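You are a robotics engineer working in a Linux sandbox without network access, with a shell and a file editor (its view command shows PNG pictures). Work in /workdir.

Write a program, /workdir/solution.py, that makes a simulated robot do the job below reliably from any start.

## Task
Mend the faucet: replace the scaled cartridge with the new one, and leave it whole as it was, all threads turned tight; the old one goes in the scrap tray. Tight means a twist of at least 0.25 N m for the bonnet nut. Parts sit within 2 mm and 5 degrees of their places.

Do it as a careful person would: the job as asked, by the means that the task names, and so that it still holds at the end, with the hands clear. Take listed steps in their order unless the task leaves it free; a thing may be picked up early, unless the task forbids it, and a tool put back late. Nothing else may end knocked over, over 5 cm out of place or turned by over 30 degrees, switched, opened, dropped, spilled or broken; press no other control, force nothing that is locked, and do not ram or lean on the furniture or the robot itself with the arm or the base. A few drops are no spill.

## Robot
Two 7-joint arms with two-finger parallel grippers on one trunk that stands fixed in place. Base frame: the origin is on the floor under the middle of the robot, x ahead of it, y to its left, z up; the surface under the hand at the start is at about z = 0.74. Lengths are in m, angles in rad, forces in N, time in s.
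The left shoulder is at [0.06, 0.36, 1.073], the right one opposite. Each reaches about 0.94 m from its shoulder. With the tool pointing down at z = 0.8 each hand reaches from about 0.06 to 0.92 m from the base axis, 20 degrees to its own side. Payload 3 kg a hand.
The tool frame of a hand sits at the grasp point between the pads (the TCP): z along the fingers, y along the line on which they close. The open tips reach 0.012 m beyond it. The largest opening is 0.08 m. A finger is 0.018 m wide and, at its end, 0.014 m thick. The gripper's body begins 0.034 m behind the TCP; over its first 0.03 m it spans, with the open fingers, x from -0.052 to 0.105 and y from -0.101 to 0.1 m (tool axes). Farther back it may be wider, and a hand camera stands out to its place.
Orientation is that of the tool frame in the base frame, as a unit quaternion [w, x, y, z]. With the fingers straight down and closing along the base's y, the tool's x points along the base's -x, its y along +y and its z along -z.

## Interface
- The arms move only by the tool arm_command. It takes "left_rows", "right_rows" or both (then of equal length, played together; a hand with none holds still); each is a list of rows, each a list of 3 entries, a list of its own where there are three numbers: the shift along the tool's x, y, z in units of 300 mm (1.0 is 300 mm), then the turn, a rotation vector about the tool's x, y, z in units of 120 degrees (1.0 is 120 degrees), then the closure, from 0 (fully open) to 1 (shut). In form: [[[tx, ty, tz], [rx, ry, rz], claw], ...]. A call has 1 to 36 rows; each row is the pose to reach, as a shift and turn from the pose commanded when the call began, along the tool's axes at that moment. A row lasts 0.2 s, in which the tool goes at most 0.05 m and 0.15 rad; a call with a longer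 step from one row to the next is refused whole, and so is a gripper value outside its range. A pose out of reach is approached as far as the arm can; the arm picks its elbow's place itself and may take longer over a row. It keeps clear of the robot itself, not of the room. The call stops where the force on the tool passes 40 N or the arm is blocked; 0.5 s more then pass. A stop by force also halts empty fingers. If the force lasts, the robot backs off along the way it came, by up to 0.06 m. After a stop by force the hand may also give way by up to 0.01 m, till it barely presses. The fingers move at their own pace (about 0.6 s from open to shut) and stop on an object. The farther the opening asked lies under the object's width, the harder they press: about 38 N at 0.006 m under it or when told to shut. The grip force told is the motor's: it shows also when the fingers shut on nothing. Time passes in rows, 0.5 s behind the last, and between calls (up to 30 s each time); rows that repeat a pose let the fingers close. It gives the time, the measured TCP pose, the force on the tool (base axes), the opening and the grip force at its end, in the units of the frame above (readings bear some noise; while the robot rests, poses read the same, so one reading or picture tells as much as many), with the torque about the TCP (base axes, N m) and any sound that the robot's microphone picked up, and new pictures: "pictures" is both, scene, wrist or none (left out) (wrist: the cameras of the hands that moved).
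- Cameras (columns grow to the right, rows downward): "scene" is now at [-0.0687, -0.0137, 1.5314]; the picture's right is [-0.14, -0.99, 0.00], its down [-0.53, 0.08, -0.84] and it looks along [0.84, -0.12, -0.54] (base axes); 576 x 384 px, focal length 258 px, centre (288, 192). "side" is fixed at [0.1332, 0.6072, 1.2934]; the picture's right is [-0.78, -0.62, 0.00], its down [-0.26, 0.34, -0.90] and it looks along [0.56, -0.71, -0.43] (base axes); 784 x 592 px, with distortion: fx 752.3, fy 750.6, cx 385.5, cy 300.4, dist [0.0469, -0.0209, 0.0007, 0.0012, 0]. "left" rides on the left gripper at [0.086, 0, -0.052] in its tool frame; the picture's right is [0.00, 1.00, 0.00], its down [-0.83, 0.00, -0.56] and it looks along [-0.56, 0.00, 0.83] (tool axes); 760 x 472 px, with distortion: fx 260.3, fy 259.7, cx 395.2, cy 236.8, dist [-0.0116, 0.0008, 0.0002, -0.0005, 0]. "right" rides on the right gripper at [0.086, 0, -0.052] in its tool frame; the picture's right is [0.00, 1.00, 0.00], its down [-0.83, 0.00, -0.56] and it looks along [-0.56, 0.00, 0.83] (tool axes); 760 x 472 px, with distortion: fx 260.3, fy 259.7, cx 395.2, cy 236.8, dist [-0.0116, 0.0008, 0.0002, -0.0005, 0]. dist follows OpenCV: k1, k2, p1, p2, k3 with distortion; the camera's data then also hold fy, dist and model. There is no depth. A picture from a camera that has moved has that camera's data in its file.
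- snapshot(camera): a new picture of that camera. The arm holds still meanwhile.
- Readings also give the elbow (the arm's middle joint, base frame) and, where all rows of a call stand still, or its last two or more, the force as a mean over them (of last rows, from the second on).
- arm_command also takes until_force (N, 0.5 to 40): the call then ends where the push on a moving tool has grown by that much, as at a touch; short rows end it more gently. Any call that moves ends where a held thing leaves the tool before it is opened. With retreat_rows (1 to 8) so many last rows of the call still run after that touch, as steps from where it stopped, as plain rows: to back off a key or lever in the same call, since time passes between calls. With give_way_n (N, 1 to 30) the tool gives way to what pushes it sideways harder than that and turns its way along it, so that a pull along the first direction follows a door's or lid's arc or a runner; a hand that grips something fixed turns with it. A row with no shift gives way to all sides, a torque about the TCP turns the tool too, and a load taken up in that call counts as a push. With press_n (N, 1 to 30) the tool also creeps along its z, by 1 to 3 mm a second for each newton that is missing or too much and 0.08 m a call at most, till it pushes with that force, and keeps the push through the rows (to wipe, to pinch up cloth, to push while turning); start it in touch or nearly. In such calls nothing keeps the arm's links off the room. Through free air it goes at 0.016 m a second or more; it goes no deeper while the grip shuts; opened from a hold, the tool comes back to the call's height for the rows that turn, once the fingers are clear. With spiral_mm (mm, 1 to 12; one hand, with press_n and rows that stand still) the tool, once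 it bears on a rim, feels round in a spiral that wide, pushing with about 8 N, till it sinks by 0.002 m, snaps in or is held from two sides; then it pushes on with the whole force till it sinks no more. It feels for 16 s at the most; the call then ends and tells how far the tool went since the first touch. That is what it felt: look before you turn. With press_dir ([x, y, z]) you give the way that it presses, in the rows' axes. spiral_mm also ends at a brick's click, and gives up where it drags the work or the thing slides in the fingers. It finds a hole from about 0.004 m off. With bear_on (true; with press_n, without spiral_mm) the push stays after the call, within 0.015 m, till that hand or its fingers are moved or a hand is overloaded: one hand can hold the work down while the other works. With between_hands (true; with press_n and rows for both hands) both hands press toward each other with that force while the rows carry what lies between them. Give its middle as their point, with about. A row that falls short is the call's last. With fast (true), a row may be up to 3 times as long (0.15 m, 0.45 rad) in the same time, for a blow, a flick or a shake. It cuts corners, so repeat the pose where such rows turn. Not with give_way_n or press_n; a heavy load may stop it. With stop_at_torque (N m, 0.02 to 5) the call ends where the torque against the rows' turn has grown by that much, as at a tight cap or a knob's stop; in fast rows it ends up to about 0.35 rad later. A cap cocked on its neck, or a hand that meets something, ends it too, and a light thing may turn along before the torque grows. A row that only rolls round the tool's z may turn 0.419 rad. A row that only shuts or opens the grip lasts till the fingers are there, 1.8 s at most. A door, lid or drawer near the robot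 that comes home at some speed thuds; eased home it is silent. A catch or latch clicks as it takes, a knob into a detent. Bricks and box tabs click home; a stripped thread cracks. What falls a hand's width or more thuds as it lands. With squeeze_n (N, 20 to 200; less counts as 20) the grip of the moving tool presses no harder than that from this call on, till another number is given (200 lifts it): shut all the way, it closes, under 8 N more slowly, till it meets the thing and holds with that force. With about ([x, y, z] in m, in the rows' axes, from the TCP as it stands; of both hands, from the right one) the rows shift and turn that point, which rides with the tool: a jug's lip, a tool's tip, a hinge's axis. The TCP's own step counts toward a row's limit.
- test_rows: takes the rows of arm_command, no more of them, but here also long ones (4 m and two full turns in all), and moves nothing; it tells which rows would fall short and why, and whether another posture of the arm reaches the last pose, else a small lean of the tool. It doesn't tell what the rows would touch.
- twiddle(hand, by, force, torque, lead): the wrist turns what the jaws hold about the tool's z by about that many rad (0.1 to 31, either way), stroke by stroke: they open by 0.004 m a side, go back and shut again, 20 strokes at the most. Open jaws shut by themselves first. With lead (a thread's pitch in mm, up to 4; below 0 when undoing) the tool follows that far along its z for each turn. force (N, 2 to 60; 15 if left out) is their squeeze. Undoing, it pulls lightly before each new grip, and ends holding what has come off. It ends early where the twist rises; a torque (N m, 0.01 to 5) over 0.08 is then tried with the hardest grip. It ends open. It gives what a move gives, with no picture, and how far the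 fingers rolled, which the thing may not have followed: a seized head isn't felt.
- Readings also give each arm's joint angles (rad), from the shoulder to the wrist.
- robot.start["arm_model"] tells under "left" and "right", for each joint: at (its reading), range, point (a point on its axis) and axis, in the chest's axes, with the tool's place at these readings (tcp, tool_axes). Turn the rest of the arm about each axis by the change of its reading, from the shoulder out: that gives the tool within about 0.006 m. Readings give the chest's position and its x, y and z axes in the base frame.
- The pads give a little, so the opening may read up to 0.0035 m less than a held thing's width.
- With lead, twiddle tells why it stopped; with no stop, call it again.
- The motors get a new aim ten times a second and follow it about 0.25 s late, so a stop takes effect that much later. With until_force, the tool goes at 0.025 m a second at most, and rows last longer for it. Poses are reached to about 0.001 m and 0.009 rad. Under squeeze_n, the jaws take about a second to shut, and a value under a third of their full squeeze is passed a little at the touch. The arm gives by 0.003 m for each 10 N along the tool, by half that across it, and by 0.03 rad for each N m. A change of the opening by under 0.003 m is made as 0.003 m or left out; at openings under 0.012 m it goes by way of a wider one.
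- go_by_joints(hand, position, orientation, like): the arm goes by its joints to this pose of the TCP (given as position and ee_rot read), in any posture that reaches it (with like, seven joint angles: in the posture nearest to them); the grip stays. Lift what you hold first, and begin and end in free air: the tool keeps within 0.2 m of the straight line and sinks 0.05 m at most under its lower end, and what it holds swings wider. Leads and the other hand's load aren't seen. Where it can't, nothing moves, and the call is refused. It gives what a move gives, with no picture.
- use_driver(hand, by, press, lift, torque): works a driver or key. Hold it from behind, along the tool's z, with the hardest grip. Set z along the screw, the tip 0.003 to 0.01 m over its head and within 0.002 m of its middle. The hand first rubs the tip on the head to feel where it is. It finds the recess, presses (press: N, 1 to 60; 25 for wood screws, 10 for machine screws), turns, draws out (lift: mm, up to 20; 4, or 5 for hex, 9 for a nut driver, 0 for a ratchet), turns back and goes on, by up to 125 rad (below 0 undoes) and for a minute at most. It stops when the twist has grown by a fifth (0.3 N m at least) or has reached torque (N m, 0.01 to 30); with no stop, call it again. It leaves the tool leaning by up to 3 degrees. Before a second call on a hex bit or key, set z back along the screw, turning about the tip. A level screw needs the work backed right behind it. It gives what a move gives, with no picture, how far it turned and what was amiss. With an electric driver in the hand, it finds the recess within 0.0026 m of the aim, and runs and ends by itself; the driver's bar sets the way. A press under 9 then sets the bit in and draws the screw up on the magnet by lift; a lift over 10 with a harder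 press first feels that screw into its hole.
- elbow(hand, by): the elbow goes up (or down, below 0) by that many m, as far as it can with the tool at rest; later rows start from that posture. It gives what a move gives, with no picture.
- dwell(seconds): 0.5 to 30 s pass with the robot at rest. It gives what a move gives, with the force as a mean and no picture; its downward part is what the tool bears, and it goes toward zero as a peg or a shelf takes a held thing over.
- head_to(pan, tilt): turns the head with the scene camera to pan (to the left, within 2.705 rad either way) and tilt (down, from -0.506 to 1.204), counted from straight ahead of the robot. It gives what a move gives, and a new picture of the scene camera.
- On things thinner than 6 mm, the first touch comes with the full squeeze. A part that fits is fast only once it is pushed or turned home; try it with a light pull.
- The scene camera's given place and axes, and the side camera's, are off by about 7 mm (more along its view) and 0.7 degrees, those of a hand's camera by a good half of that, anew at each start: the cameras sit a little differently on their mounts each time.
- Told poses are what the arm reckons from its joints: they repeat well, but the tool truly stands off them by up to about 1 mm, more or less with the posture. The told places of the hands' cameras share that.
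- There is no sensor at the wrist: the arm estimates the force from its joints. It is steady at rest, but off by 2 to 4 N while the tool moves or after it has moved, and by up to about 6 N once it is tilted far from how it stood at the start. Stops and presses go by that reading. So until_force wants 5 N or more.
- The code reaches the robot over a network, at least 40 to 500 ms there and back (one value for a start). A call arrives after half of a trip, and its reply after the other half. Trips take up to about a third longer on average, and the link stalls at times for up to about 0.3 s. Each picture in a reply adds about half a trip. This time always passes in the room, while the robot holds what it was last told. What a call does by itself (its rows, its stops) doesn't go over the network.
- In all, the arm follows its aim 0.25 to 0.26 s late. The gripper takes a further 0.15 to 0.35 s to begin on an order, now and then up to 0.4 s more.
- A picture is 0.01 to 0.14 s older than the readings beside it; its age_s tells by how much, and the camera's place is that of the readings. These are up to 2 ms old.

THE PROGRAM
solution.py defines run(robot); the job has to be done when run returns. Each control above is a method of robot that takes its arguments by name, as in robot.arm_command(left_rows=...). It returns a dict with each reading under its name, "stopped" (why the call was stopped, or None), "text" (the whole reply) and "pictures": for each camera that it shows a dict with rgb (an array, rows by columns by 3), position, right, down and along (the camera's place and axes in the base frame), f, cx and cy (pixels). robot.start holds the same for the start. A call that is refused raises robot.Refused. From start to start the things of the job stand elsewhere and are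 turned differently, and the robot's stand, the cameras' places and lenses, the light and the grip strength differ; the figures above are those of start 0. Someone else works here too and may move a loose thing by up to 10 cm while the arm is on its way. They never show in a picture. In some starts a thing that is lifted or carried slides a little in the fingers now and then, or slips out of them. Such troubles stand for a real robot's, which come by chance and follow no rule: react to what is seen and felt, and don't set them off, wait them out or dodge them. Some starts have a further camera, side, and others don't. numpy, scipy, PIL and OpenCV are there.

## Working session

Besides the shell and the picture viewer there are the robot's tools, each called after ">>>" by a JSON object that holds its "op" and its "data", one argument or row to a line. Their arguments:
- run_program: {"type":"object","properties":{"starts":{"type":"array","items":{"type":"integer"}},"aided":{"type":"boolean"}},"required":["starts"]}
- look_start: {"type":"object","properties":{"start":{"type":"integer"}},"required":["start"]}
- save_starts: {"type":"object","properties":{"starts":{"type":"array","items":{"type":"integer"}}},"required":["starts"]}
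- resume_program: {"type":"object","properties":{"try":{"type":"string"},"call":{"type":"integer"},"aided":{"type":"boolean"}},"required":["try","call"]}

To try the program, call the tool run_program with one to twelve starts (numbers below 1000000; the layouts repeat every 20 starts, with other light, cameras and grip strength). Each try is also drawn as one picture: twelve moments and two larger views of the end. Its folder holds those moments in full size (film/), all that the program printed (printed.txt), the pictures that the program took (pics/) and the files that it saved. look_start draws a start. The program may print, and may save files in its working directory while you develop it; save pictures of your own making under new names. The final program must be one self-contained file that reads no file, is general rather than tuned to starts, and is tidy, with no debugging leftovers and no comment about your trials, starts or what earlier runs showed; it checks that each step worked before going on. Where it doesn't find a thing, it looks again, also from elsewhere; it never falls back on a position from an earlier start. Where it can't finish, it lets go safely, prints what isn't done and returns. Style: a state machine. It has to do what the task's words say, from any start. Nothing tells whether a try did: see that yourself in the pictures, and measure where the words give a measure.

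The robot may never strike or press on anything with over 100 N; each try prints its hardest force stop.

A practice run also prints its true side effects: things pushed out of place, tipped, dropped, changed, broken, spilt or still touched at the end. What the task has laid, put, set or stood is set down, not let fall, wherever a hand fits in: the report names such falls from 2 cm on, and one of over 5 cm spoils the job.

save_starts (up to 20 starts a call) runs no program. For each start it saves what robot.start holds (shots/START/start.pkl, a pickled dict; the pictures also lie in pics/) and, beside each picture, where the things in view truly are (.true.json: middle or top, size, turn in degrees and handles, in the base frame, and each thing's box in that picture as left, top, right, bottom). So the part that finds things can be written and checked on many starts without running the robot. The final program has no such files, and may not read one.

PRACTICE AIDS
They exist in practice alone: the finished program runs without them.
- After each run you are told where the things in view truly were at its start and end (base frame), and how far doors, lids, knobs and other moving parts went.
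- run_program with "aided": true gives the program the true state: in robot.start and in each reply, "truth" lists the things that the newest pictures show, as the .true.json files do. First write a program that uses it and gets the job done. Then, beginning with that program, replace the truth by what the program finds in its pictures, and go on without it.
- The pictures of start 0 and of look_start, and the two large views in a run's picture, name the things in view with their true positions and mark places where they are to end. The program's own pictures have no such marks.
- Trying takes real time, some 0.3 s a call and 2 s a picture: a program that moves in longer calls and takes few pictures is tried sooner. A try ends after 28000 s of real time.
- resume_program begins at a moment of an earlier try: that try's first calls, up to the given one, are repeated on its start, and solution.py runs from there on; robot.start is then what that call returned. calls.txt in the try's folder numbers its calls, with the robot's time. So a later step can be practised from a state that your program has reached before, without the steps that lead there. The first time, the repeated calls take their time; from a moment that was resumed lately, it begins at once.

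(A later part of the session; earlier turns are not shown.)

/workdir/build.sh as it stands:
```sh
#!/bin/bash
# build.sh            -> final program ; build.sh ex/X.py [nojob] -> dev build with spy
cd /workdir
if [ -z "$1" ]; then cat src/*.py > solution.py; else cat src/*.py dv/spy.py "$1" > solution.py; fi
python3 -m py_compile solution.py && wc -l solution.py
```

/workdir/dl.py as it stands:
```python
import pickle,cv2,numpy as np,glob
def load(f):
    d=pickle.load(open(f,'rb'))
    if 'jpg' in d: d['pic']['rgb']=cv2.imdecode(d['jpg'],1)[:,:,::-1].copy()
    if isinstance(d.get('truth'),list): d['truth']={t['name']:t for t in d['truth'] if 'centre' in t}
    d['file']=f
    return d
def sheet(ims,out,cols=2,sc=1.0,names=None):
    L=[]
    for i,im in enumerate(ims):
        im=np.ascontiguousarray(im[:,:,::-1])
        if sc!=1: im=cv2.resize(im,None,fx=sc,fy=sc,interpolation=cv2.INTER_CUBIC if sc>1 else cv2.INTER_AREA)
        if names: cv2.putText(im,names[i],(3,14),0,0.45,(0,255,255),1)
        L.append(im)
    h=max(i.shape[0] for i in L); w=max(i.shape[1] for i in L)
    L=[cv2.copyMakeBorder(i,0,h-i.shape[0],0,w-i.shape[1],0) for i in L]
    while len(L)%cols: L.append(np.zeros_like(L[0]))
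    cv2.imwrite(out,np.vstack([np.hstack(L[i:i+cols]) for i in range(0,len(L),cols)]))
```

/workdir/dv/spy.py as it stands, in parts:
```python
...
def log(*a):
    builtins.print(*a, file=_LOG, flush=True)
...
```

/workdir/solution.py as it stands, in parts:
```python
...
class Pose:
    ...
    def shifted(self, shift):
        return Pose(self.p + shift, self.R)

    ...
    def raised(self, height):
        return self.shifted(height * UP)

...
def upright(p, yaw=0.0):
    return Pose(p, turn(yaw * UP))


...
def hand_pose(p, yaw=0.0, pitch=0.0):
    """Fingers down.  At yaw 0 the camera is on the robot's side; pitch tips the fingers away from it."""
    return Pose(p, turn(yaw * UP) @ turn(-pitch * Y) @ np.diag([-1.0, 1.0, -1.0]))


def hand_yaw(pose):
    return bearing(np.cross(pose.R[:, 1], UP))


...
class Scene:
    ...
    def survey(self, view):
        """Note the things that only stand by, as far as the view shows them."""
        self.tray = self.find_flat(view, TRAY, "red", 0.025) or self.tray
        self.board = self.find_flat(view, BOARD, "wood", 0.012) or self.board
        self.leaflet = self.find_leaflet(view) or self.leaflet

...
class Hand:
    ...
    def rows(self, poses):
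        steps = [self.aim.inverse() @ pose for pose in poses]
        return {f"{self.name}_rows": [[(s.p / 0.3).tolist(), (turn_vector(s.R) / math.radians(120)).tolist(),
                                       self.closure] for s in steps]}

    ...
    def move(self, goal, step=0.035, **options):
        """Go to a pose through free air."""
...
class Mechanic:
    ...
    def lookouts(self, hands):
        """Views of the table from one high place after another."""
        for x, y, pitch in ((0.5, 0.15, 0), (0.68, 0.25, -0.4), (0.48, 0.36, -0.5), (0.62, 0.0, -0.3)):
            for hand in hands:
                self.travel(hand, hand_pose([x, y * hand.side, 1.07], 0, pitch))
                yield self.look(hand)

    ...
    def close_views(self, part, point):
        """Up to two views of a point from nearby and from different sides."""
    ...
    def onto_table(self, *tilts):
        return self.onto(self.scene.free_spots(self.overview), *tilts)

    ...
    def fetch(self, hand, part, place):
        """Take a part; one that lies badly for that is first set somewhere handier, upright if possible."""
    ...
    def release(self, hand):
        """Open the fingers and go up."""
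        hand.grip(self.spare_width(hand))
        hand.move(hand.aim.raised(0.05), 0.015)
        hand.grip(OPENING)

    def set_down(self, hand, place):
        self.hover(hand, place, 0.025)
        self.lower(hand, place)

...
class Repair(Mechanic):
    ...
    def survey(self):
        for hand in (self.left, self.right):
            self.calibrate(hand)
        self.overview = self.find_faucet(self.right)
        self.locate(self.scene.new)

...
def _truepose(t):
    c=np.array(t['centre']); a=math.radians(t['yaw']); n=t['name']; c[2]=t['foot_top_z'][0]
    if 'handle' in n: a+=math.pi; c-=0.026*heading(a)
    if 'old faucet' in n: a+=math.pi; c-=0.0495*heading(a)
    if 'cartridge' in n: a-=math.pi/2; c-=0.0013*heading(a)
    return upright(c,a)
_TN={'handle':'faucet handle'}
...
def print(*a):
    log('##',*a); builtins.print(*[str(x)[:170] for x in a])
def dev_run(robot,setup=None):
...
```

```bash
cd /workdir && cat >> dv/spy.py <<'EOF'
def arm_drops(job, spy, chance, seed, parts=None, most=9):
    """dev only: emulate slip-outs by opening the fingers in mid-carry"""
    rng = np.random.default_rng(seed); real = spy._r; st = dict(part=None, left=None, n=0)
    class Dropper:
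        start = real.start; Refused = real.Refused
        def __getattr__(s, name): return getattr(real, name)
        def arm_command(s, **k):
            key = 'left_rows' if 'left_rows' in k else 'right_rows'; hand = getattr(job, key[:-5]); rows = k[key]
            if hand.held is not st['part']:
                if hand.held or not (job.left.held or job.right.held):
                    st['part'] = hand.held; st['left'] = None
                    if hand.held and st['n'] < most and (parts is None or hand.held.name.split()[-1] in parts) and rng.random() < chance(hand.held): st['left'] = rng.uniform(0, 0.22)
            if hand.held and st['left'] is not None and 'press_n' not in k:
                way = np.linalg.norm(np.diff([[0, 0, 0]] + [r[0] for r in rows], axis=0), axis=1).cumsum() * 0.3
                if way[-1] > st['left']:
                    i = int(np.searchsorted(way, st['left'])); st['left'] = None; st['n'] += 1
                    c = max(0, 1 - (hand.width + 0.014) / 0.08)
                    new = [[r[0], r[1], c if j >= i else r[2]] for j, r in enumerate(rows[:i + 4])]; new += [new[-1]] * (2 if len(new) < 34 else 0)
                    real.arm_command(**{key: new}); r = real.arm_command(**{key: [[[0, 0, 0], [0, 0, 0], 1.0]] * 2})
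                    r['stopped'] = 'EMULATED: the held thing left the tool'; log('## EMULATED DROP', hand.held.name, r[key[:-5] + '_position']); return r
                st['left'] -= way[-1]
            return real.arm_command(**k)
    spy._r = Dropper()
EOF
cat > ex/drop.py <<'EOF'
def run(robot):
    def setup(job, spy):
        S = job.scene; seed = int(1e6 * (robot.start['right_position'][0] + robot.start['right_wrist_force'][0] % 1 + robot.start['pictures']['right']['rgb'].mean()))
        arm_drops(job, spy, lambda p: 1, seed, most=99)
        rng = np.random.default_rng(seed)
        def go():
            job.survey(); hand = job.right
            for part in (S.handle, S.dome):
                tn = _TN.get(part.name, part.name)
                for k in range(3):
                    spy.tag = part.name.split()[-1]
                    try:
                        table = job.onto_table(0); job.fetch(hand, part, table)
                        if k: hand.move(hand.aim.raised(0.92 - hand.aim.p[2]), 1e-3 + 0.034) if 0 else None
                        if k:
                            held, hand.held = hand.held, None; hand.move(hand.aim.raised(0.92 - hand.aim.p[2])); hand.held = held
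                            hand.move(hand_pose([0.5, rng.uniform(-0.2, 0.05), 0.92], hand_yaw(hand.aim))); hand.move(hand.aim.shifted([-0.06, 0.05, 0])); hand.move(hand.aim.shifted([0.06, -0.05, 0])); hand.move(hand.aim.shifted([-0.06, 0.05, 0]))
                        job.set_down(hand, table); continue
                    except Trouble as e: log('##', e)
                    hand.held = None; job.release(hand); part.pose = None
                    next(job.lookouts([hand])); t = spy.now.get(tn)
                    print('DROP', part.name, k, t and (t['centre'], t['yaw'], t['tilt'], t['foot_top_z']))
                    if not t: break
                    if t['tilt'] > 5 or t['foot_top_z'][0] > 0.765:
                        job.close_views(part, np.array(t['centre'])); 
                        if t['foot_top_z'][0] > 0.8: return
                        part.pose = upright(t['centre']); break
                    part.pose = _truepose(t)
        job.run = go
    dev_run(robot, setup)
EOF
./build.sh ex/drop.py && python -c "import ast;ast.parse(open('solution.py').read())"
```

```text
1736 solution.py
```

>>> {"op": "run_program", "data": {
  "starts": [40,41,42,44,45,46,47,48,49,50,51,52],
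  "aided": true
}}

```text
start 40: the program crashed; ended at 0 s after 0 calls; force stops 0; side effects: none; picture: runs/031_start40/film.png
truly, at the start (base frame, m): new cartridge middle [0.634, -0.238, 0.785], turned -165.0 degrees; trim dome middle [0.632, -0.099, 0.852], turned -90.0 degrees; faucet handle middle [0.632, -0.073, 0.891], turned -90.0 degrees; scrap tray top [0.706, 0.223, 0.744], turned -83.0 degrees; faucet parts board middle [0.64, -0.328, 0.746], turned -97.0 degrees; scrap tray middle [0.706, 0.223, 0.755], turned -83.0 degrees; old faucet middle [0.632, -0.05, 0.797], turned -90.0 degrees
truly, at the end (base frame, m): new cartridge middle [0.634, -0.238, 0.785], turned -165.0 degrees; trim dome middle [0.632, -0.099, 0.852], turned -90.0 degrees; faucet handle middle [0.632, -0.073, 0.891], turned -90.0 degrees; scrap tray top [0.706, 0.223, 0.744], turned -83.0 degrees; faucet parts board middle [0.64, -0.328, 0.746], turned -97.0 degrees; scrap tray middle [0.706, 0.223, 0.755], turned -83.0 degrees; old faucet middle [0.632, -0.05, 0.797], turned -90.0 degrees
Traceback (most recent call last):
  File "solution.py", line 1736, in run
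    dev_run(robot, setup)
    ^^^^^^^
NameError: name 'dev_run' is not defined

start 41: the program crashed; ended at 0 s after 0 calls; force stops 0; side effects: none; picture: runs/031_start41/film.png
truly, at the start (base frame, m): new cartridge middle [0.589, -0.226, 0.785], turned 111.0 degrees; trim dome middle [0.682, -0.099, 0.852], turned -90.0 degrees; faucet handle middle [0.682, -0.073, 0.891], turned -90.0 degrees; scrap tray top [0.679, 0.244, 0.744], turned -106.0 degrees; scrap tray middle [0.679, 0.244, 0.755], turned -106.0 degrees; faucet parts board middle [0.693, -0.317, 0.746], turned -85.0 degrees; old faucet middle [0.682, -0.05, 0.797], turned -90.0 degrees
truly, at the end (base frame, m): new cartridge middle [0.589, -0.226, 0.785], turned 111.0 degrees; trim dome middle [0.682, -0.099, 0.852], turned -90.0 degrees; faucet handle middle [0.682, -0.073, 0.891], turned -90.0 degrees; scrap tray top [0.679, 0.244, 0.744], turned -106.0 degrees; scrap tray middle [0.679, 0.244, 0.755], turned -106.0 degrees; faucet parts board middle [0.693, -0.317, 0.746], turned -85.0 degrees; old faucet middle [0.682, -0.05, 0.797], turned -90.0 degrees
Traceback (most recent call last):
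  File "solution.py", line 1736, in run
    dev_run(robot, setup)
    ^^^^^^^
NameError: name 'dev_run' is not defined

start 42: the program crashed; ended at 0 s after 0 calls; force stops 0; side effects: none; picture: runs/031_start42/film.png
truly, at the start (base frame, m): new cartridge middle [0.714, -0.203, 0.785], turned 70.0 degrees; trim dome middle [0.732, -0.049, 0.852], turned -90.0 degrees; faucet handle middle [0.732, -0.023, 0.891], turned -90.0 degrees; scrap tray top [0.798, 0.286, 0.744], turned -75.0 degrees
truly, at the end (base frame, m): new cartridge middle [0.714, -0.203, 0.785], turned 70.0 degrees; trim dome middle [0.732, -0.049, 0.852], turned -90.0 degrees; faucet handle middle [0.732, -0.023, 0.891], turned -90.0 degrees; scrap tray top [0.798, 0.286, 0.744], turned -75.0 degrees
Traceback (most recent call last):
  File "solution.py", line 1736, in run
    dev_run(robot, setup)
    ^^^^^^^
NameError: name 'dev_run' is not defined

start 44: the program crashed; ended at 0 s after 0 calls; force stops 0; side effects: none; picture: runs/031_start44/film.png
truly, at the start (base frame, m): new cartridge middle [0.882, -0.181, 0.785], turned -16.0 degrees; trim dome middle [0.732, 0.001, 0.852], turned -90.0 degrees; faucet handle middle [0.732, 0.027, 0.891], turned -90.0 degrees; scrap tray top [0.804, 0.313, 0.744], turned -84.0 degrees; scrap tray middle [0.804, 0.313, 0.755], turned -84.0 degrees; old faucet middle [0.732, 0.05, 0.797], turned -90.0 degrees; faucet parts board middle [0.745, -0.228, 0.746], turned -98.0 degrees
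truly, at the end (base frame, m): new cartridge middle [0.882, -0.181, 0.785], turned -16.0 degrees; trim dome middle [0.732, 0.001, 0.852], turned -90.0 degrees; faucet handle middle [0.732, 0.027, 0.891], turned -90.0 degrees; scrap tray top [0.804, 0.313, 0.744], turned -84.0 degrees; scrap tray middle [0.804, 0.313, 0.755], turned -84.0 degrees; old faucet middle [0.732, 0.05, 0.797], turned -90.0 degrees; faucet parts board middle [0.745, -0.228, 0.746], turned -98.0 degrees
Traceback (most recent call last):
  File "solution.py", line 1736, in run
    dev_run(robot, setup)
    ^^^^^^^
NameError: name 'dev_run' is not defined

start 45: the program crashed; ended at 0 s after 0 calls; force stops 0; side effects: none; picture: runs/031_start45/film.png
truly, at the start (base frame, m): new cartridge middle [0.686, -0.206, 0.785], turned -81.0 degrees; trim dome middle [0.732, -0.049, 0.852], turned -90.0 degrees; faucet handle middle [0.732, -0.023, 0.891], turned -90.0 degrees; scrap tray top [0.793, 0.293, 0.744], turned -118.0 degrees; old faucet middle [0.732, 0.0, 0.797], turned -90.0 degrees; faucet parts board middle [0.757, -0.301, 0.746], turned -86.0 degrees
truly, at the end (base frame, m): new cartridge middle [0.686, -0.206, 0.785], turned -81.0 degrees; trim dome middle [0.732, -0.049, 0.852], turned -90.0 degrees; faucet handle middle [0.732, -0.023, 0.891], turned -90.0 degrees; scrap tray top [0.793, 0.293, 0.744], turned -118.0 degrees; old faucet middle [0.732, 0.0, 0.797], turned -90.0 degrees; faucet parts board middle [0.757, -0.301, 0.746], turned -86.0 degrees
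Traceback (most recent call last):
  File "solution.py", line 1736, in run
    dev_run(robot, setup)
    ^^^^^^^
NameError: name 'dev_run' is not defined

start 46: the program crashed; ended at 0 s after 0 calls; force stops 0; side effects: none; picture: runs/031_start46/film.png
truly, at the start (base frame, m): new cartridge middle [0.725, -0.179, 0.785], turned 141.0 degrees; trim dome middle [0.682, -0.049, 0.852], turned -90.0 degrees; faucet handle middle [0.682, -0.023, 0.891], turned -90.0 degrees; scrap tray top [0.675, 0.295, 0.744], turned -80.0 degrees; faucet parts board middle [0.697, -0.284, 0.746], turned -78.0 degrees; scrap tray middle [0.675, 0.295, 0.755], turned -80.0 degrees; old faucet middle [0.682, 0.0, 0.797], turned -90.0 degrees
truly, at the end (base frame, m): new cartridge middle [0.725, -0.179, 0.785], turned 141.0 degrees; trim dome middle [0.682, -0.049, 0.852], turned -90.0 degrees; faucet handle middle [0.682, -0.023, 0.891], turned -90.0 degrees; scrap tray top [0.675, 0.295, 0.744], turned -80.0 degrees; faucet parts board middle [0.697, -0.284, 0.746], turned -78.0 degrees; scrap tray middle [0.675, 0.295, 0.755], turned -80.0 degrees; old faucet middle [0.682, 0.0, 0.797], turned -90.0 degrees
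Traceback (most recent call last):
  File "solution.py", line 1736, in run
    dev_run(robot, setup)
    ^^^^^^^
NameError: name 'dev_run' is not defined

start 47: the program crashed; ended at 0 s after 0 calls; force stops 0; side effects: none; picture: runs/031_start47/film.png
truly, at the start (base frame, m): new cartridge middle [0.718, -0.228, 0.785], turned 152.0 degrees; trim dome middle [0.632, -0.049, 0.852], turned -90.0 degrees; faucet handle middle [0.632, -0.023, 0.891], turned -90.0 degrees; scrap tray top [0.627, 0.257, 0.744], turned -116.0 degrees; scrap tray middle [0.627, 0.257, 0.755], turned -116.0 degrees
truly, at the end (base frame, m): new cartridge middle [0.718, -0.228, 0.785], turned 152.0 degrees; trim dome middle [0.632, -0.049, 0.852], turned -90.0 degrees; faucet handle middle [0.632, -0.023, 0.891], turned -90.0 degrees; scrap tray top [0.627, 0.257, 0.744], turned -116.0 degrees; scrap tray middle [0.627, 0.257, 0.755], turned -116.0 degrees
Traceback (most recent call last):
  File "solution.py", line 1736, in run
    dev_run(robot, setup)
    ^^^^^^^
NameError: name 'dev_run' is not defined

start 48: the program crashed; ended at 0 s after 0 calls; force stops 0; side effects: none; picture: runs/031_start48/film.png
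truly, at the start (base frame, m): new cartridge middle [0.706, -0.274, 0.785], turned 96.0 degrees; trim dome middle [0.682, -0.049, 0.852], turned -90.0 degrees; faucet handle middle [0.682, -0.023, 0.891], turned -90.0 degrees; scrap tray top [0.689, 0.299, 0.744], turned -90.0 degrees; faucet parts board middle [0.702, -0.275, 0.746], turned -90.0 degrees; old faucet middle [0.682, 0.0, 0.797], turned -90.0 degrees; faucet leaflet middle [0.964, -0.299, 0.873], turned -84.0 degrees; scrap tray middle [0.689, 0.299, 0.755], turned -90.0 degrees
truly, at the end (base frame, m): new cartridge middle [0.706, -0.274, 0.785], turned 96.0 degrees; trim dome middle [0.682, -0.049, 0.852], turned -90.0 degrees; faucet handle middle [0.682, -0.023, 0.891], turned -90.0 degrees; scrap tray top [0.689, 0.299, 0.744], turned -90.0 degrees; faucet parts board middle [0.702, -0.275, 0.746], turned -90.0 degrees; old faucet middle [0.682, 0.0, 0.797], turned -90.0 degrees; faucet leaflet middle [0.964, -0.299, 0.873], turned -84.0 degrees; scrap tray middle [0.689, 0.299, 0.755], turned -90.0 degrees
Traceback (most recent call last):
  File "solution.py", line 1736, in run
    dev_run(robot, setup)
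    ^^^^^^^
NameError: name 'dev_run' is not defined

start 49: the program crashed; ended at 0 s after 0 calls; force stops 0; side effects: none; picture: runs/031_start49/film.png
truly, at the start (base frame, m): new cartridge middle [0.836, -0.174, 0.785], turned 86.0 degrees; trim dome middle [0.732, 0.001, 0.852], turned -90.0 degrees; faucet handle middle [0.732, 0.027, 0.891], turned -90.0 degrees; scrap tray top [0.766, 0.29, 0.744], turned -67.0 degrees; faucet parts board middle [0.742, -0.252, 0.746], turned -98.0 degrees
truly, at the end (base frame, m): new cartridge middle [0.836, -0.174, 0.785], turned 86.0 degrees; trim dome middle [0.732, 0.001, 0.852], turned -90.0 degrees; faucet handle middle [0.732, 0.027, 0.891], turned -90.0 degrees; scrap tray top [0.766, 0.29, 0.744], turned -67.0 degrees; faucet parts board middle [0.742, -0.252, 0.746], turned -98.0 degrees
Traceback (most recent call last):
  File "solution.py", line 1736, in run
    dev_run(robot, setup)
    ^^^^^^^
NameError: name 'dev_run' is not defined

start 50: the program crashed; ended at 0 s after 0 calls; force stops 0; side effects: none; picture: runs/031_start50/film.png
truly, at the start (base frame, m): new cartridge middle [0.583, -0.307, 0.785], turned 179.0 degrees; trim dome middle [0.632, -0.049, 0.852], turned -90.0 degrees; faucet handle middle [0.632, -0.023, 0.891], turned -90.0 degrees; scrap tray top [0.644, 0.255, 0.744], turned -92.0 degrees; scrap tray middle [0.644, 0.255, 0.755], turned -92.0 degrees; old faucet middle [0.632, 0.0, 0.797], turned -90.0 degrees; faucet parts board middle [0.634, -0.288, 0.746], turned -100.0 degrees
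truly, at the end (base frame, m): new cartridge middle [0.583, -0.307, 0.785], turned 179.0 degrees; trim dome middle [0.632, -0.049, 0.852], turned -90.0 degrees; faucet handle middle [0.632, -0.023, 0.891], turned -90.0 degrees; scrap tray top [0.644, 0.255, 0.744], turned -92.0 degrees; scrap tray middle [0.644, 0.255, 0.755], turned -92.0 degrees; old faucet middle [0.632, 0.0, 0.797], turned -90.0 degrees; faucet parts board middle [0.634, -0.288, 0.746], turned -100.0 degrees
Traceback (most recent call last):
  File "solution.py", line 1736, in run
    dev_run(robot, setup)
    ^^^^^^^
NameError: name 'dev_run' is not defined

start 51: the program crashed; ended at 0 s after 0 calls; force stops 0; side effects: none; picture: runs/031_start51/film.png
truly, at the start (base frame, m): new cartridge middle [0.622, -0.188, 0.785], turned 13.0 degrees; trim dome middle [0.682, -0.049, 0.852], turned -90.0 degrees; faucet handle middle [0.682, -0.023, 0.891], turned -90.0 degrees; scaled cartridge middle [0.681, -0.049, 0.858], turned -90.0 degrees; scrap tray top [0.672, 0.267, 0.744], turned -108.0 degrees; faucet parts board middle [0.679, -0.299, 0.746], turned -102.0 degrees; scrap tray middle [0.672, 0.267, 0.755], turned -108.0 degrees; old faucet middle [0.682, 0.0, 0.797], turned -90.0 degrees
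truly, at the end (base frame, m): new cartridge middle [0.622, -0.188, 0.785], turned 13.0 degrees; trim dome middle [0.682, -0.049, 0.852], turned -90.0 degrees; faucet handle middle [0.682, -0.023, 0.891], turned -90.0 degrees; scaled cartridge middle [0.681, -0.049, 0.858], turned -90.0 degrees; scrap tray top [0.672, 0.267, 0.744], turned -108.0 degrees; faucet parts board middle [0.679, -0.299, 0.746], turned -102.0 degrees; scrap tray middle [0.672, 0.267, 0.755], turned -108.0 degrees; old faucet middle [0.682, 0.0, 0.797], turned -90.0 degrees
Traceback (most recent call last):
  File "solution.py", line 1736, in run
    dev_run(robot, setup)
    ^^^^^^^
NameError: name 'dev_run' is not defined

start 52: the program crashed; ended at 0 s after 0 calls; force stops 0; side effects: none; picture: runs/031_start52/film.png
truly, at the start (base frame, m): new cartridge middle [0.803, -0.242, 0.785], turned 120.0 degrees; trim dome middle [0.732, -0.049, 0.852], turned -90.0 degrees; faucet handle middle [0.732, -0.023, 0.891], turned -90.0 degrees; scaled cartridge middle [0.731, -0.049, 0.858], turned -90.0 degrees; scrap tray top [0.728, 0.224, 0.744], turned -85.0 degrees; scrap tray middle [0.728, 0.224, 0.755], turned -85.0 degrees; faucet parts board middle [0.742, -0.274, 0.746], turned -93.0 degrees; old faucet middle [0.732, 0.0, 0.797], turned -90.0 degrees
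truly, at the end (base frame, m): new cartridge middle [0.803, -0.242, 0.785], turned 120.0 degrees; trim dome middle [0.732, -0.049, 0.852], turned -90.0 degrees; faucet handle middle [0.732, -0.023, 0.891], turned -90.0 degrees; scaled cartridge middle [0.731, -0.049, 0.858], turned -90.0 degrees; scrap tray top [0.728, 0.224, 0.744], turned -85.0 degrees; scrap tray middle [0.728, 0.224, 0.755], turned -85.0 degrees; faucet parts board middle [0.742, -0.274, 0.746], turned -93.0 degrees; old faucet middle [0.732, 0.0, 0.797], turned -90.0 degrees
Traceback (most recent call last):
  File "solution.py", line 1736, in run
    dev_run(robot, setup)
    ^^^^^^^
NameError: name 'dev_run' is not defined
```

```bash
cd /workdir && cat build.sh && cat > build.sh <<'EOF'
#!/bin/bash
# no args: final build.  With args: + dv/spy.py + ex/dev.py + the other given files
cd /workdir
if [ $# -eq 0 ]; then cat src/*.py > solution.py; else
  L="ex/dev.py"; for f in "$@"; do [ $f != ex/dev.py ] && L="$L $f"; done
  cat src/*.py dv/spy.py $L > solution.py; fi
python -c "import ast;ast.parse(open('solution.py').read())" && wc -l solution.py
EOF
./build.sh ex/drop.py; rm -rf runs/031_*
```

```text
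#!/bin/bash
# build.sh            -> final program ; build.sh ex/X.py [nojob] -> dev build with spy
cd /workdir
if [ -z "$1" ]; then cat src/*.py > solution.py; else cat src/*.py dv/spy.py "$1" > solution.py; fi
python3 -m py_compile solution.py && wc -l solution.py
1791 solution.py
```

>>> {"op": "run_program", "data": {
  "starts": [40],
  "aided": true
}}

```text
start 40: the program ran to its end; ended at 202 s after 137 calls; force stops 0; side effects: none; picture: runs/032_start40/film.png
truly, at the start (base frame, m): new cartridge middle [0.634, -0.238, 0.785], turned -165.0 degrees; trim dome middle [0.632, -0.099, 0.852], turned -90.0 degrees; faucet handle middle [0.632, -0.073, 0.891], turned -90.0 degrees; scrap tray top [0.706, 0.223, 0.744], turned -83.0 degrees; faucet parts board middle [0.64, -0.328, 0.746], turned -97.0 degrees; scrap tray middle [0.706, 0.223, 0.755], turned -83.0 degrees; old faucet middle [0.632, -0.05, 0.797], turned -90.0 degrees
truly, at the end (base frame, m): new cartridge middle [0.634, -0.238, 0.785], turned -165.0 degrees; bonnet nut middle [0.632, -0.099, 0.849], turned -90.0 degrees; trim dome middle [0.561, -0.004, 0.771], turned 150.0 degrees; faucet handle middle [0.563, 0.037, 0.756], turned 147.0 degrees; scaled cartridge middle [0.631, -0.099, 0.858], turned -90.0 degrees; scrap tray top [0.706, 0.223, 0.744], turned -83.0 degrees; old faucet middle [0.632, -0.05, 0.797], turned -90.0 degrees; scrap tray middle [0.706, 0.223, 0.755], turned -83.0 degrees; faucet parts board middle [0.64, -0.328, 0.746], turned -97.0 degrees; faucet leaflet middle [0.924, -0.276, 0.873], turned -92.0 degrees
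DROP handle 0 ([0.509, -0.083, 0.756], -150.0, 0, [0.74, 0.772])
DROP handle 1 ([0.549, -0.074, 0.759], 158.0, 4, [0.74, 0.778])
DROP handle 2 ([0.563, 0.037, 0.756], 147.0, 0, [0.74, 0.772])
DROP trim dome 0 ([0.483, -0.099, 0.759], -75.0, 0, [0.74, 0.779])
DROP trim dome 1 ([0.518, -0.037, 0.759], 13.0, 0, [0.74, 0.779])
DROP trim dome 2 ([0.561, -0.004, 0.771], 150.0, 141, [0.735, 0.806])
[t 202 calls 131 pics 34 cpu 16]
```

>>> {"op": "run_program", "data": {
  "starts": [41,42,44,45,46,47,48,49,50,51],
  "aided": true
}}

```text
start 41: the program ran to its end; ended at 146 s after 102 calls; force stops 0; side effects: none; picture: runs/033_start41/film.png
truly, at the start (base frame, m): new cartridge middle [0.589, -0.226, 0.785], turned 111.0 degrees; trim dome middle [0.682, -0.099, 0.852], turned -90.0 degrees; faucet handle middle [0.682, -0.073, 0.891], turned -90.0 degrees; scrap tray top [0.679, 0.244, 0.744], turned -106.0 degrees; scrap tray middle [0.679, 0.244, 0.755], turned -106.0 degrees; faucet parts board middle [0.693, -0.317, 0.746], turned -85.0 degrees; old faucet middle [0.682, -0.05, 0.797], turned -90.0 degrees
truly, at the end (base frame, m): 
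DROP handle 0 ([0.614, -0.04, 0.763], -134.0, 10, [0.739, 0.787])
DROP trim dome 0 ([0.532, -0.119, 0.759], -90.0, 0, [0.74, 0.779])
DROP trim dome 1 ([0.495, -0.067, 0.759], -90.0, 0, [0.74, 0.779])
DROP trim dome 2 None
[t 146 calls 99 pics 26 cpu 13]

start 42: the program ran to its end; ended at 235 s after 125 calls; force stops 0; side effects: none; picture: runs/033_start42/film.png
truly, at the start (base frame, m): new cartridge middle [0.714, -0.203, 0.785], turned 70.0 degrees; trim dome middle [0.732, -0.049, 0.852], turned -90.0 degrees; faucet handle middle [0.732, -0.023, 0.891], turned -90.0 degrees; scrap tray top [0.798, 0.286, 0.744], turned -75.0 degrees
truly, at the end (base frame, m): new cartridge middle [0.714, -0.203, 0.785], turned 70.0 degrees; trim dome middle [0.469, 0.037, 0.768], turned 79.0 degrees; faucet handle middle [0.563, -0.127, 0.753], turned 115.0 degrees; scrap tray top [0.798, 0.286, 0.744], turned -75.0 degrees; old faucet middle [0.732, 0.0, 0.797], turned -90.0 degrees; faucet parts board middle [0.745, -0.276, 0.746], turned -98.0 degrees; scrap tray middle [0.798, 0.286, 0.755], turned -75.0 degrees
DROP handle 0 ([0.62, -0.035, 0.756], -139.0, 0, [0.74, 0.772])
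DROP handle 1 ([0.559, -0.125, 0.753], 116.0, 177, [0.734, 0.772])
DROP trim dome 0 ([0.577, -0.009, 0.759], -90.0, 0, [0.74, 0.779])
DROP trim dome 1 ([0.499, 0.0, 0.759], -90.0, 0, [0.74, 0.779])
DROP trim dome 2 ([0.469, 0.037, 0.768], 79.0, 90, [0.729, 0.806])
[t 234 calls 120 pics 32 cpu 16]

start 44: the program ran to its end; ended at 130 s after 85 calls; force stops 0; side effects: none; picture: runs/033_start44/film.png
truly, at the start (base frame, m): new cartridge middle [0.882, -0.181, 0.785], turned -16.0 degrees; trim dome middle [0.732, 0.001, 0.852], turned -90.0 degrees; faucet handle middle [0.732, 0.027, 0.891], turned -90.0 degrees; scrap tray top [0.804, 0.313, 0.744], turned -84.0 degrees; scrap tray middle [0.804, 0.313, 0.755], turned -84.0 degrees; old faucet middle [0.732, 0.05, 0.797], turned -90.0 degrees; faucet parts board middle [0.745, -0.228, 0.746], turned -98.0 degrees
truly, at the end (base frame, m): new cartridge middle [0.882, -0.181, 0.785], turned -16.0 degrees; bonnet nut middle [0.732, 0.001, 0.849], turned -90.0 degrees; trim dome middle [0.576, -0.108, 0.759], turned 86.0 degrees; faucet handle middle [0.403, -0.127, 0.753], turned 35.0 degrees; scaled cartridge middle [0.731, 0.001, 0.858], turned -90.0 degrees; scrap tray top [0.804, 0.313, 0.744], turned -84.0 degrees; old faucet middle [0.732, 0.05, 0.797], turned -90.0 degrees; faucet parts board middle [0.745, -0.228, 0.746], turned -98.0 degrees
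DROP handle 0 ([0.642, 0.033, 0.757], -127.0, 1, [0.74, 0.773])
DROP handle 1 ([0.403, -0.127, 0.753], 35.0, 177, [0.734, 0.772])
DROP trim dome 0 ([0.576, -0.108, 0.759], 86.0, 180, [0.74, 0.779])
[t 129 calls 82 pics 24 cpu 13]

start 45: the program ran to its end; ended at 154 s after 101 calls; force stops 0; side effects: faucet cover on the floor; picture: runs/033_start45/film.png
truly, at the start (base frame, m): new cartridge middle [0.686, -0.206, 0.785], turned -81.0 degrees; trim dome middle [0.732, -0.049, 0.852], turned -90.0 degrees; faucet handle middle [0.732, -0.023, 0.891], turned -90.0 degrees; scrap tray top [0.793, 0.293, 0.744], turned -118.0 degrees; old faucet middle [0.732, 0.0, 0.797], turned -90.0 degrees; faucet parts board middle [0.757, -0.301, 0.746], turned -86.0 degrees
truly, at the end (base frame, m): new cartridge middle [0.686, -0.206, 0.785], turned -81.0 degrees; bonnet nut middle [0.732, -0.049, 0.849], turned -90.0 degrees; trim dome middle [0.252, 0.147, 0.019], turned 100.0 degrees; faucet handle middle [0.462, -0.071, 0.753], turned 27.0 degrees; scaled cartridge middle [0.731, -0.049, 0.858], turned -90.0 degrees; scrap tray top [0.793, 0.293, 0.744], turned -118.0 degrees; old faucet middle [0.732, 0.0, 0.797], turned -90.0 degrees; faucet parts board middle [0.757, -0.301, 0.746], turned -86.0 degrees
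DROP handle 0 ([0.462, -0.071, 0.753], 27.0, 177, [0.734, 0.772])
DROP trim dome 0 ([0.634, 0.001, 0.759], -90.0, 0, [0.74, 0.779])
DROP trim dome 1 ([0.252, 0.147, 0.019], 100.0, 0, [0.0, 0.039])
DROP trim dome 2 ([0.252, 0.147, 0.019], 100.0, 0, [0.0, 0.039])
[t 154 calls 98 pics 28 cpu 22]

start 46: the program ran to its end; ended at 53 s after 35 calls; force stops 0; side effects: none; picture: runs/033_start46/film.png
truly, at the start (base frame, m): new cartridge middle [0.725, -0.179, 0.785], turned 141.0 degrees; trim dome middle [0.682, -0.049, 0.852], turned -90.0 degrees; faucet handle middle [0.682, -0.023, 0.891], turned -90.0 degrees; scrap tray top [0.675, 0.295, 0.744], turned -80.0 degrees; faucet parts board middle [0.697, -0.284, 0.746], turned -78.0 degrees; scrap tray middle [0.675, 0.295, 0.755], turned -80.0 degrees; old faucet middle [0.682, 0.0, 0.797], turned -90.0 degrees
truly, at the end (base frame, m): new cartridge middle [0.725, -0.179, 0.785], turned 141.0 degrees; trim dome middle [0.682, -0.049, 0.852], turned -90.0 degrees; faucet handle middle [0.683, -0.023, 0.892], turned -91.0 degrees; scrap tray top [0.675, 0.295, 0.744], turned -80.0 degrees; old faucet middle [0.682, 0.0, 0.797], turned -90.0 degrees; faucet parts board middle [0.697, -0.284, 0.746], turned -78.0 degrees; faucet leaflet middle [0.963, -0.242, 0.873], turned -91.0 degrees; scrap tray middle [0.675, 0.295, 0.755], turned -80.0 degrees
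DROP handle 0 ([0.683, -0.023, 0.892], -91.0, 0, [0.876, 0.908])
[t 52 calls 35 pics 13 cpu 11]

start 47: the program ran to its end; ended at 144 s after 88 calls; force stops 0; side effects: none; picture: runs/033_start47/film.png
truly, at the start (base frame, m): new cartridge middle [0.718, -0.228, 0.785], turned 152.0 degrees; trim dome middle [0.632, -0.049, 0.852], turned -90.0 degrees; faucet handle middle [0.632, -0.023, 0.891], turned -90.0 degrees; scrap tray top [0.627, 0.257, 0.744], turned -116.0 degrees; scrap tray middle [0.627, 0.257, 0.755], turned -116.0 degrees
truly, at the end (base frame, m): new cartridge middle [0.718, -0.228, 0.785], turned 152.0 degrees; trim dome middle [0.346, 0.031, 0.759], turned -137.0 degrees; faucet handle middle [0.569, 0.014, 0.764], turned -162.0 degrees; scrap tray top [0.627, 0.257, 0.744], turned -116.0 degrees; old faucet middle [0.632, 0.0, 0.797], turned -90.0 degrees; scrap tray middle [0.627, 0.257, 0.755], turned -116.0 degrees
DROP handle 0 ([0.569, 0.014, 0.764], -162.0, 11, [0.739, 0.789])
DROP trim dome 0 ([0.519, -0.044, 0.759], -90.0, 0, [0.74, 0.779])
DROP trim dome 1 ([0.346, 0.031, 0.759], -137.0, 180, [0.74, 0.779])
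[t 144 calls 85 pics 24 cpu 13]

start 48: the program ran to its end; ended at 85 s after 61 calls; force stops 0; side effects: none; picture: runs/033_start48/film.png
truly, at the start (base frame, m): new cartridge middle [0.706, -0.274, 0.785], turned 96.0 degrees; trim dome middle [0.682, -0.049, 0.852], turned -90.0 degrees; faucet handle middle [0.682, -0.023, 0.891], turned -90.0 degrees; scrap tray top [0.689, 0.299, 0.744], turned -90.0 degrees; faucet parts board middle [0.702, -0.275, 0.746], turned -90.0 degrees; old faucet middle [0.682, 0.0, 0.797], turned -90.0 degrees; faucet leaflet middle [0.964, -0.299, 0.873], turned -84.0 degrees; scrap tray middle [0.689, 0.299, 0.755], turned -90.0 degrees
truly, at the end (base frame, m): 
DROP handle 0 ([0.58, 0.167, 0.756], -37.0, 90, [0.727, 0.786])
DROP trim dome 0 None
[t 85 calls 59 pics 18 cpu 12]

start 49: the program ran to its end; ended at 99 s after 64 calls; force stops 0; side effects: none; picture: runs/033_start49/film.png
truly, at the start (base frame, m): new cartridge middle [0.836, -0.174, 0.785], turned 86.0 degrees; trim dome middle [0.732, 0.001, 0.852], turned -90.0 degrees; faucet handle middle [0.732, 0.027, 0.891], turned -90.0 degrees; scrap tray top [0.766, 0.29, 0.744], turned -67.0 degrees; faucet parts board middle [0.742, -0.252, 0.746], turned -98.0 degrees
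truly, at the end (base frame, m): new cartridge middle [0.836, -0.174, 0.785], turned 86.0 degrees; bonnet nut middle [0.732, 0.001, 0.849], turned -90.0 degrees; trim dome middle [0.721, -0.005, 0.873], turned -86.0 degrees; faucet handle middle [0.598, 0.1, 0.753], turned -139.0 degrees; scaled cartridge middle [0.731, 0.001, 0.858], turned -90.0 degrees; scrap tray top [0.766, 0.29, 0.744], turned -67.0 degrees; old faucet middle [0.732, 0.05, 0.797], turned -90.0 degrees; faucet parts board middle [0.742, -0.252, 0.746], turned -98.0 degrees; scrap tray middle [0.766, 0.29, 0.755], turned -67.0 degrees; faucet leaflet middle [1.009, -0.241, 0.873], turned -93.0 degrees
DROP handle 0 ([0.598, 0.1, 0.753], -139.0, 177, [0.734, 0.772])
DROP trim dome 0 ([0.721, -0.005, 0.873], -86.0, 32, [0.836, 0.909])
[t 98 calls 62 pics 20 cpu 13]

start 50: the program ran to its end; ended at 152 s after 99 calls; force stops 0; side effects: none; picture: runs/033_start50/film.png
truly, at the start (base frame, m): new cartridge middle [0.583, -0.307, 0.785], turned 179.0 degrees; trim dome middle [0.632, -0.049, 0.852], turned -90.0 degrees; faucet handle middle [0.632, -0.023, 0.891], turned -90.0 degrees; scrap tray top [0.644, 0.255, 0.744], turned -92.0 degrees; scrap tray middle [0.644, 0.255, 0.755], turned -92.0 degrees; old faucet middle [0.632, 0.0, 0.797], turned -90.0 degrees; faucet parts board middle [0.634, -0.288, 0.746], turned -100.0 degrees
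truly, at the end (base frame, m): new cartridge middle [0.583, -0.307, 0.785], turned 179.0 degrees; bonnet nut middle [0.632, -0.049, 0.849], turned -90.0 degrees; trim dome middle [0.479, -0.12, 0.759], turned -86.0 degrees; faucet handle middle [0.393, -0.094, 0.753], turned 29.0 degrees; scaled cartridge middle [0.631, -0.049, 0.858], turned -90.0 degrees; scrap tray top [0.644, 0.255, 0.744], turned -92.0 degrees; old faucet middle [0.632, 0.0, 0.797], turned -90.0 degrees; faucet parts board middle [0.634, -0.288, 0.746], turned -100.0 degrees; scrap tray middle [0.644, 0.255, 0.755], turned -92.0 degrees
DROP handle 0 ([0.393, -0.094, 0.753], 29.0, 177, [0.734, 0.772])
DROP trim dome 0 ([0.502, 0.003, 0.759], -91.0, 0, [0.74, 0.779])
DROP trim dome 1 ([0.5, -0.083, 0.759], -91.0, 0, [0.74, 0.779])
DROP trim dome 2 ([0.479, -0.12, 0.759], -86.0, 0, [0.74, 0.779])
[t 152 calls 95 pics 26 cpu 14]

start 51: the program ran to its end; ended at 134 s after 83 calls; force stops 0; side effects: none; picture: runs/033_start51/film.png
truly, at the start (base frame, m): new cartridge middle [0.622, -0.188, 0.785], turned 13.0 degrees; trim dome middle [0.682, -0.049, 0.852], turned -90.0 degrees; faucet handle middle [0.682, -0.023, 0.891], turned -90.0 degrees; scaled cartridge middle [0.681, -0.049, 0.858], turned -90.0 degrees; scrap tray top [0.672, 0.267, 0.744], turned -108.0 degrees; faucet parts board middle [0.679, -0.299, 0.746], turned -102.0 degrees; scrap tray middle [0.672, 0.267, 0.755], turned -108.0 degrees; old faucet middle [0.682, 0.0, 0.797], turned -90.0 degrees
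truly, at the end (base frame, m): 
DROP handle 0 ([0.553, -0.005, 0.756], -76.0, 0, [0.74, 0.772])
DROP handle 1 ([0.496, 0.046, 0.753], -125.0, 177, [0.734, 0.772])
DROP trim dome 0 None
[t 134 calls 80 pics 23 cpu 13]
```

```bash
cd /workdir && grep -h "EMULATED\|^## DROP" runs/033_start4[158]/log.txt runs/033_start51/log.txt | grep -v stopped | cut -c1-120; python - <<'EOF'
from dl import *
ims=[];names=[]
for s,n in ((41,'dome'),(48,'dome'),(51,'dome'),(48,'handle'),(44,'handle'),(47,'handle')):
    f=sorted(glob.glob(f'runs/033_start{s}/*_{n}.pkl'))[-1]; d=load(f); ims.append(d['pic']['rgb'][::-1,::-1]); names.append(f)
sheet(ims,'/tmp/a.png',2,1.0,names)
EOF
```

```text
## EMULATED DROP handle [0.5284, -0.1012, 0.8764]
   c29 t44 r n29 {'until_force': 12} p[0.5284, -0.1012, 0.8764] j567 [-0.143, 0.567, 0.077] w 0.0 F[0.6, 0.3, 0.5] Tz 0.
## DROP handle 0 ([0.614, -0.04, 0.763], -134.0, 10, [0.739, 0.787])
## EMULATED DROP trim dome [0.5318, -0.1198, 0.8666]
   c56 t87 r n30 {'until_force': 12} p[0.5318, -0.1198, 0.8666] j567 [-0.258, 0.581, 0.129] w 0.0 F[0.9, -0.5, -0.8] Tz 
## DROP trim dome 0 ([0.532, -0.119, 0.759], -90.0, 0, [0.74, 0.779])
## EMULATED DROP trim dome [0.5003, -0.0743, 0.9198]
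   c75 t115 r n3  p[0.5003, -0.0743, 0.9198] j567 [-0.154, 0.691, 0.689] w 0.0 F[0.6, -0.6, -0.4] Tz 0.11  EMULATED: the
## DROP trim dome 1 ([0.495, -0.067, 0.759], -90.0, 0, [0.74, 0.779])
## DROP trim dome 2 None
## EMULATED DROP handle [0.6508, -0.0516, 0.9211]
   c30 t47 r n9  p[0.6508, -0.0516, 0.9211] j567 [-0.227, 0.899, -0.367] w 0.0 F[0.1, 2.4, -0.4] Tz 0.21  EMULATED: the 
## DROP handle 0 ([0.462, -0.071, 0.753], 27.0, 177, [0.734, 0.772])
## EMULATED DROP trim dome [0.5826, 0.0309, 0.941]
   c54 t83 r n5  p[0.5826, 0.0309, 0.941] j567 [-0.216, 0.929, 0.25] w 0.0 F[-0.6, 1.1, -0.4] Tz 0.07  EMULATED: the hel
## DROP trim dome 0 ([0.634, 0.001, 0.759], -90.0, 0, [0.74, 0.779])
## EMULATED DROP trim dome [0.4998, -0.0299, 0.9203]
   c72 t112 r n4  p[0.4998, -0.0299, 0.9203] j567 [-0.129, 0.723, 0.737] w 0.0 F[1.3, 3.3, -1.1] Tz 0.16  EMULATED: the 
## DROP trim dome 1 ([0.252, 0.147, 0.019], 100.0, 0, [0.0, 0.039])
## DROP trim dome 2 ([0.252, 0.147, 0.019], 100.0, 0, [0.0, 0.039])
## EMULATED DROP handle [0.6079, -0.051, 0.9198]
   c29 t42 r n9  p[0.6079, -0.051, 0.9198] j567 [-0.234, 0.833, -0.405] w 0.0 F[0.9, 1.3, -0.8] Tz -0.03  EMULATED: the 
## DROP handle 0 ([0.58, 0.167, 0.756], -37.0, 90, [0.727, 0.786])
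## EMULATED DROP trim dome [0.5313, -0.0491, 0.9394]
   c54 t80 r n5  p[0.5313, -0.0491, 0.9394] j567 [-0.209, 0.784, 0.211] w 0.0 F[-0.8, 0.6, 1.4] Tz 0.05  EMULATED: the h
## DROP trim dome 0 None
## EMULATED DROP handle [0.5336, -0.053, 0.8809]
   c28 t48 r n9  p[0.5336, -0.053, 0.8809] j567 [-0.161, 0.67, 0.157] w 0.0 F[0.2, 0.1, -1.3] Tz -0.02  EMULATED: the he
## DROP handle 0 ([0.553, -0.005, 0.756], -76.0, 0, [0.74, 0.772])
## EMULATED DROP handle [0.5, -0.1322, 0.9196]
   c50 t84 r n4  p[0.5, -0.1322, 0.9196] j567 [-0.072, 0.656, -1.311] w 0.0 F[-1.5, 0.9, -0.4] Tz 0.02  EMULATED: the he
## DROP handle 1 ([0.496, 0.046, 0.753], -125.0, 177, [0.734, 0.772])
## EMULATED DROP trim dome [0.5614, -0.0636, 0.9398]
   c75 t127 r n5  p[0.5614, -0.0636, 0.9398] j567 [-0.332, 0.845, 0.239] w 0.0 F[-2.1, 0.4, -1.4] Tz 0.03  EMULATED: the
## DROP trim dome 0 None
```

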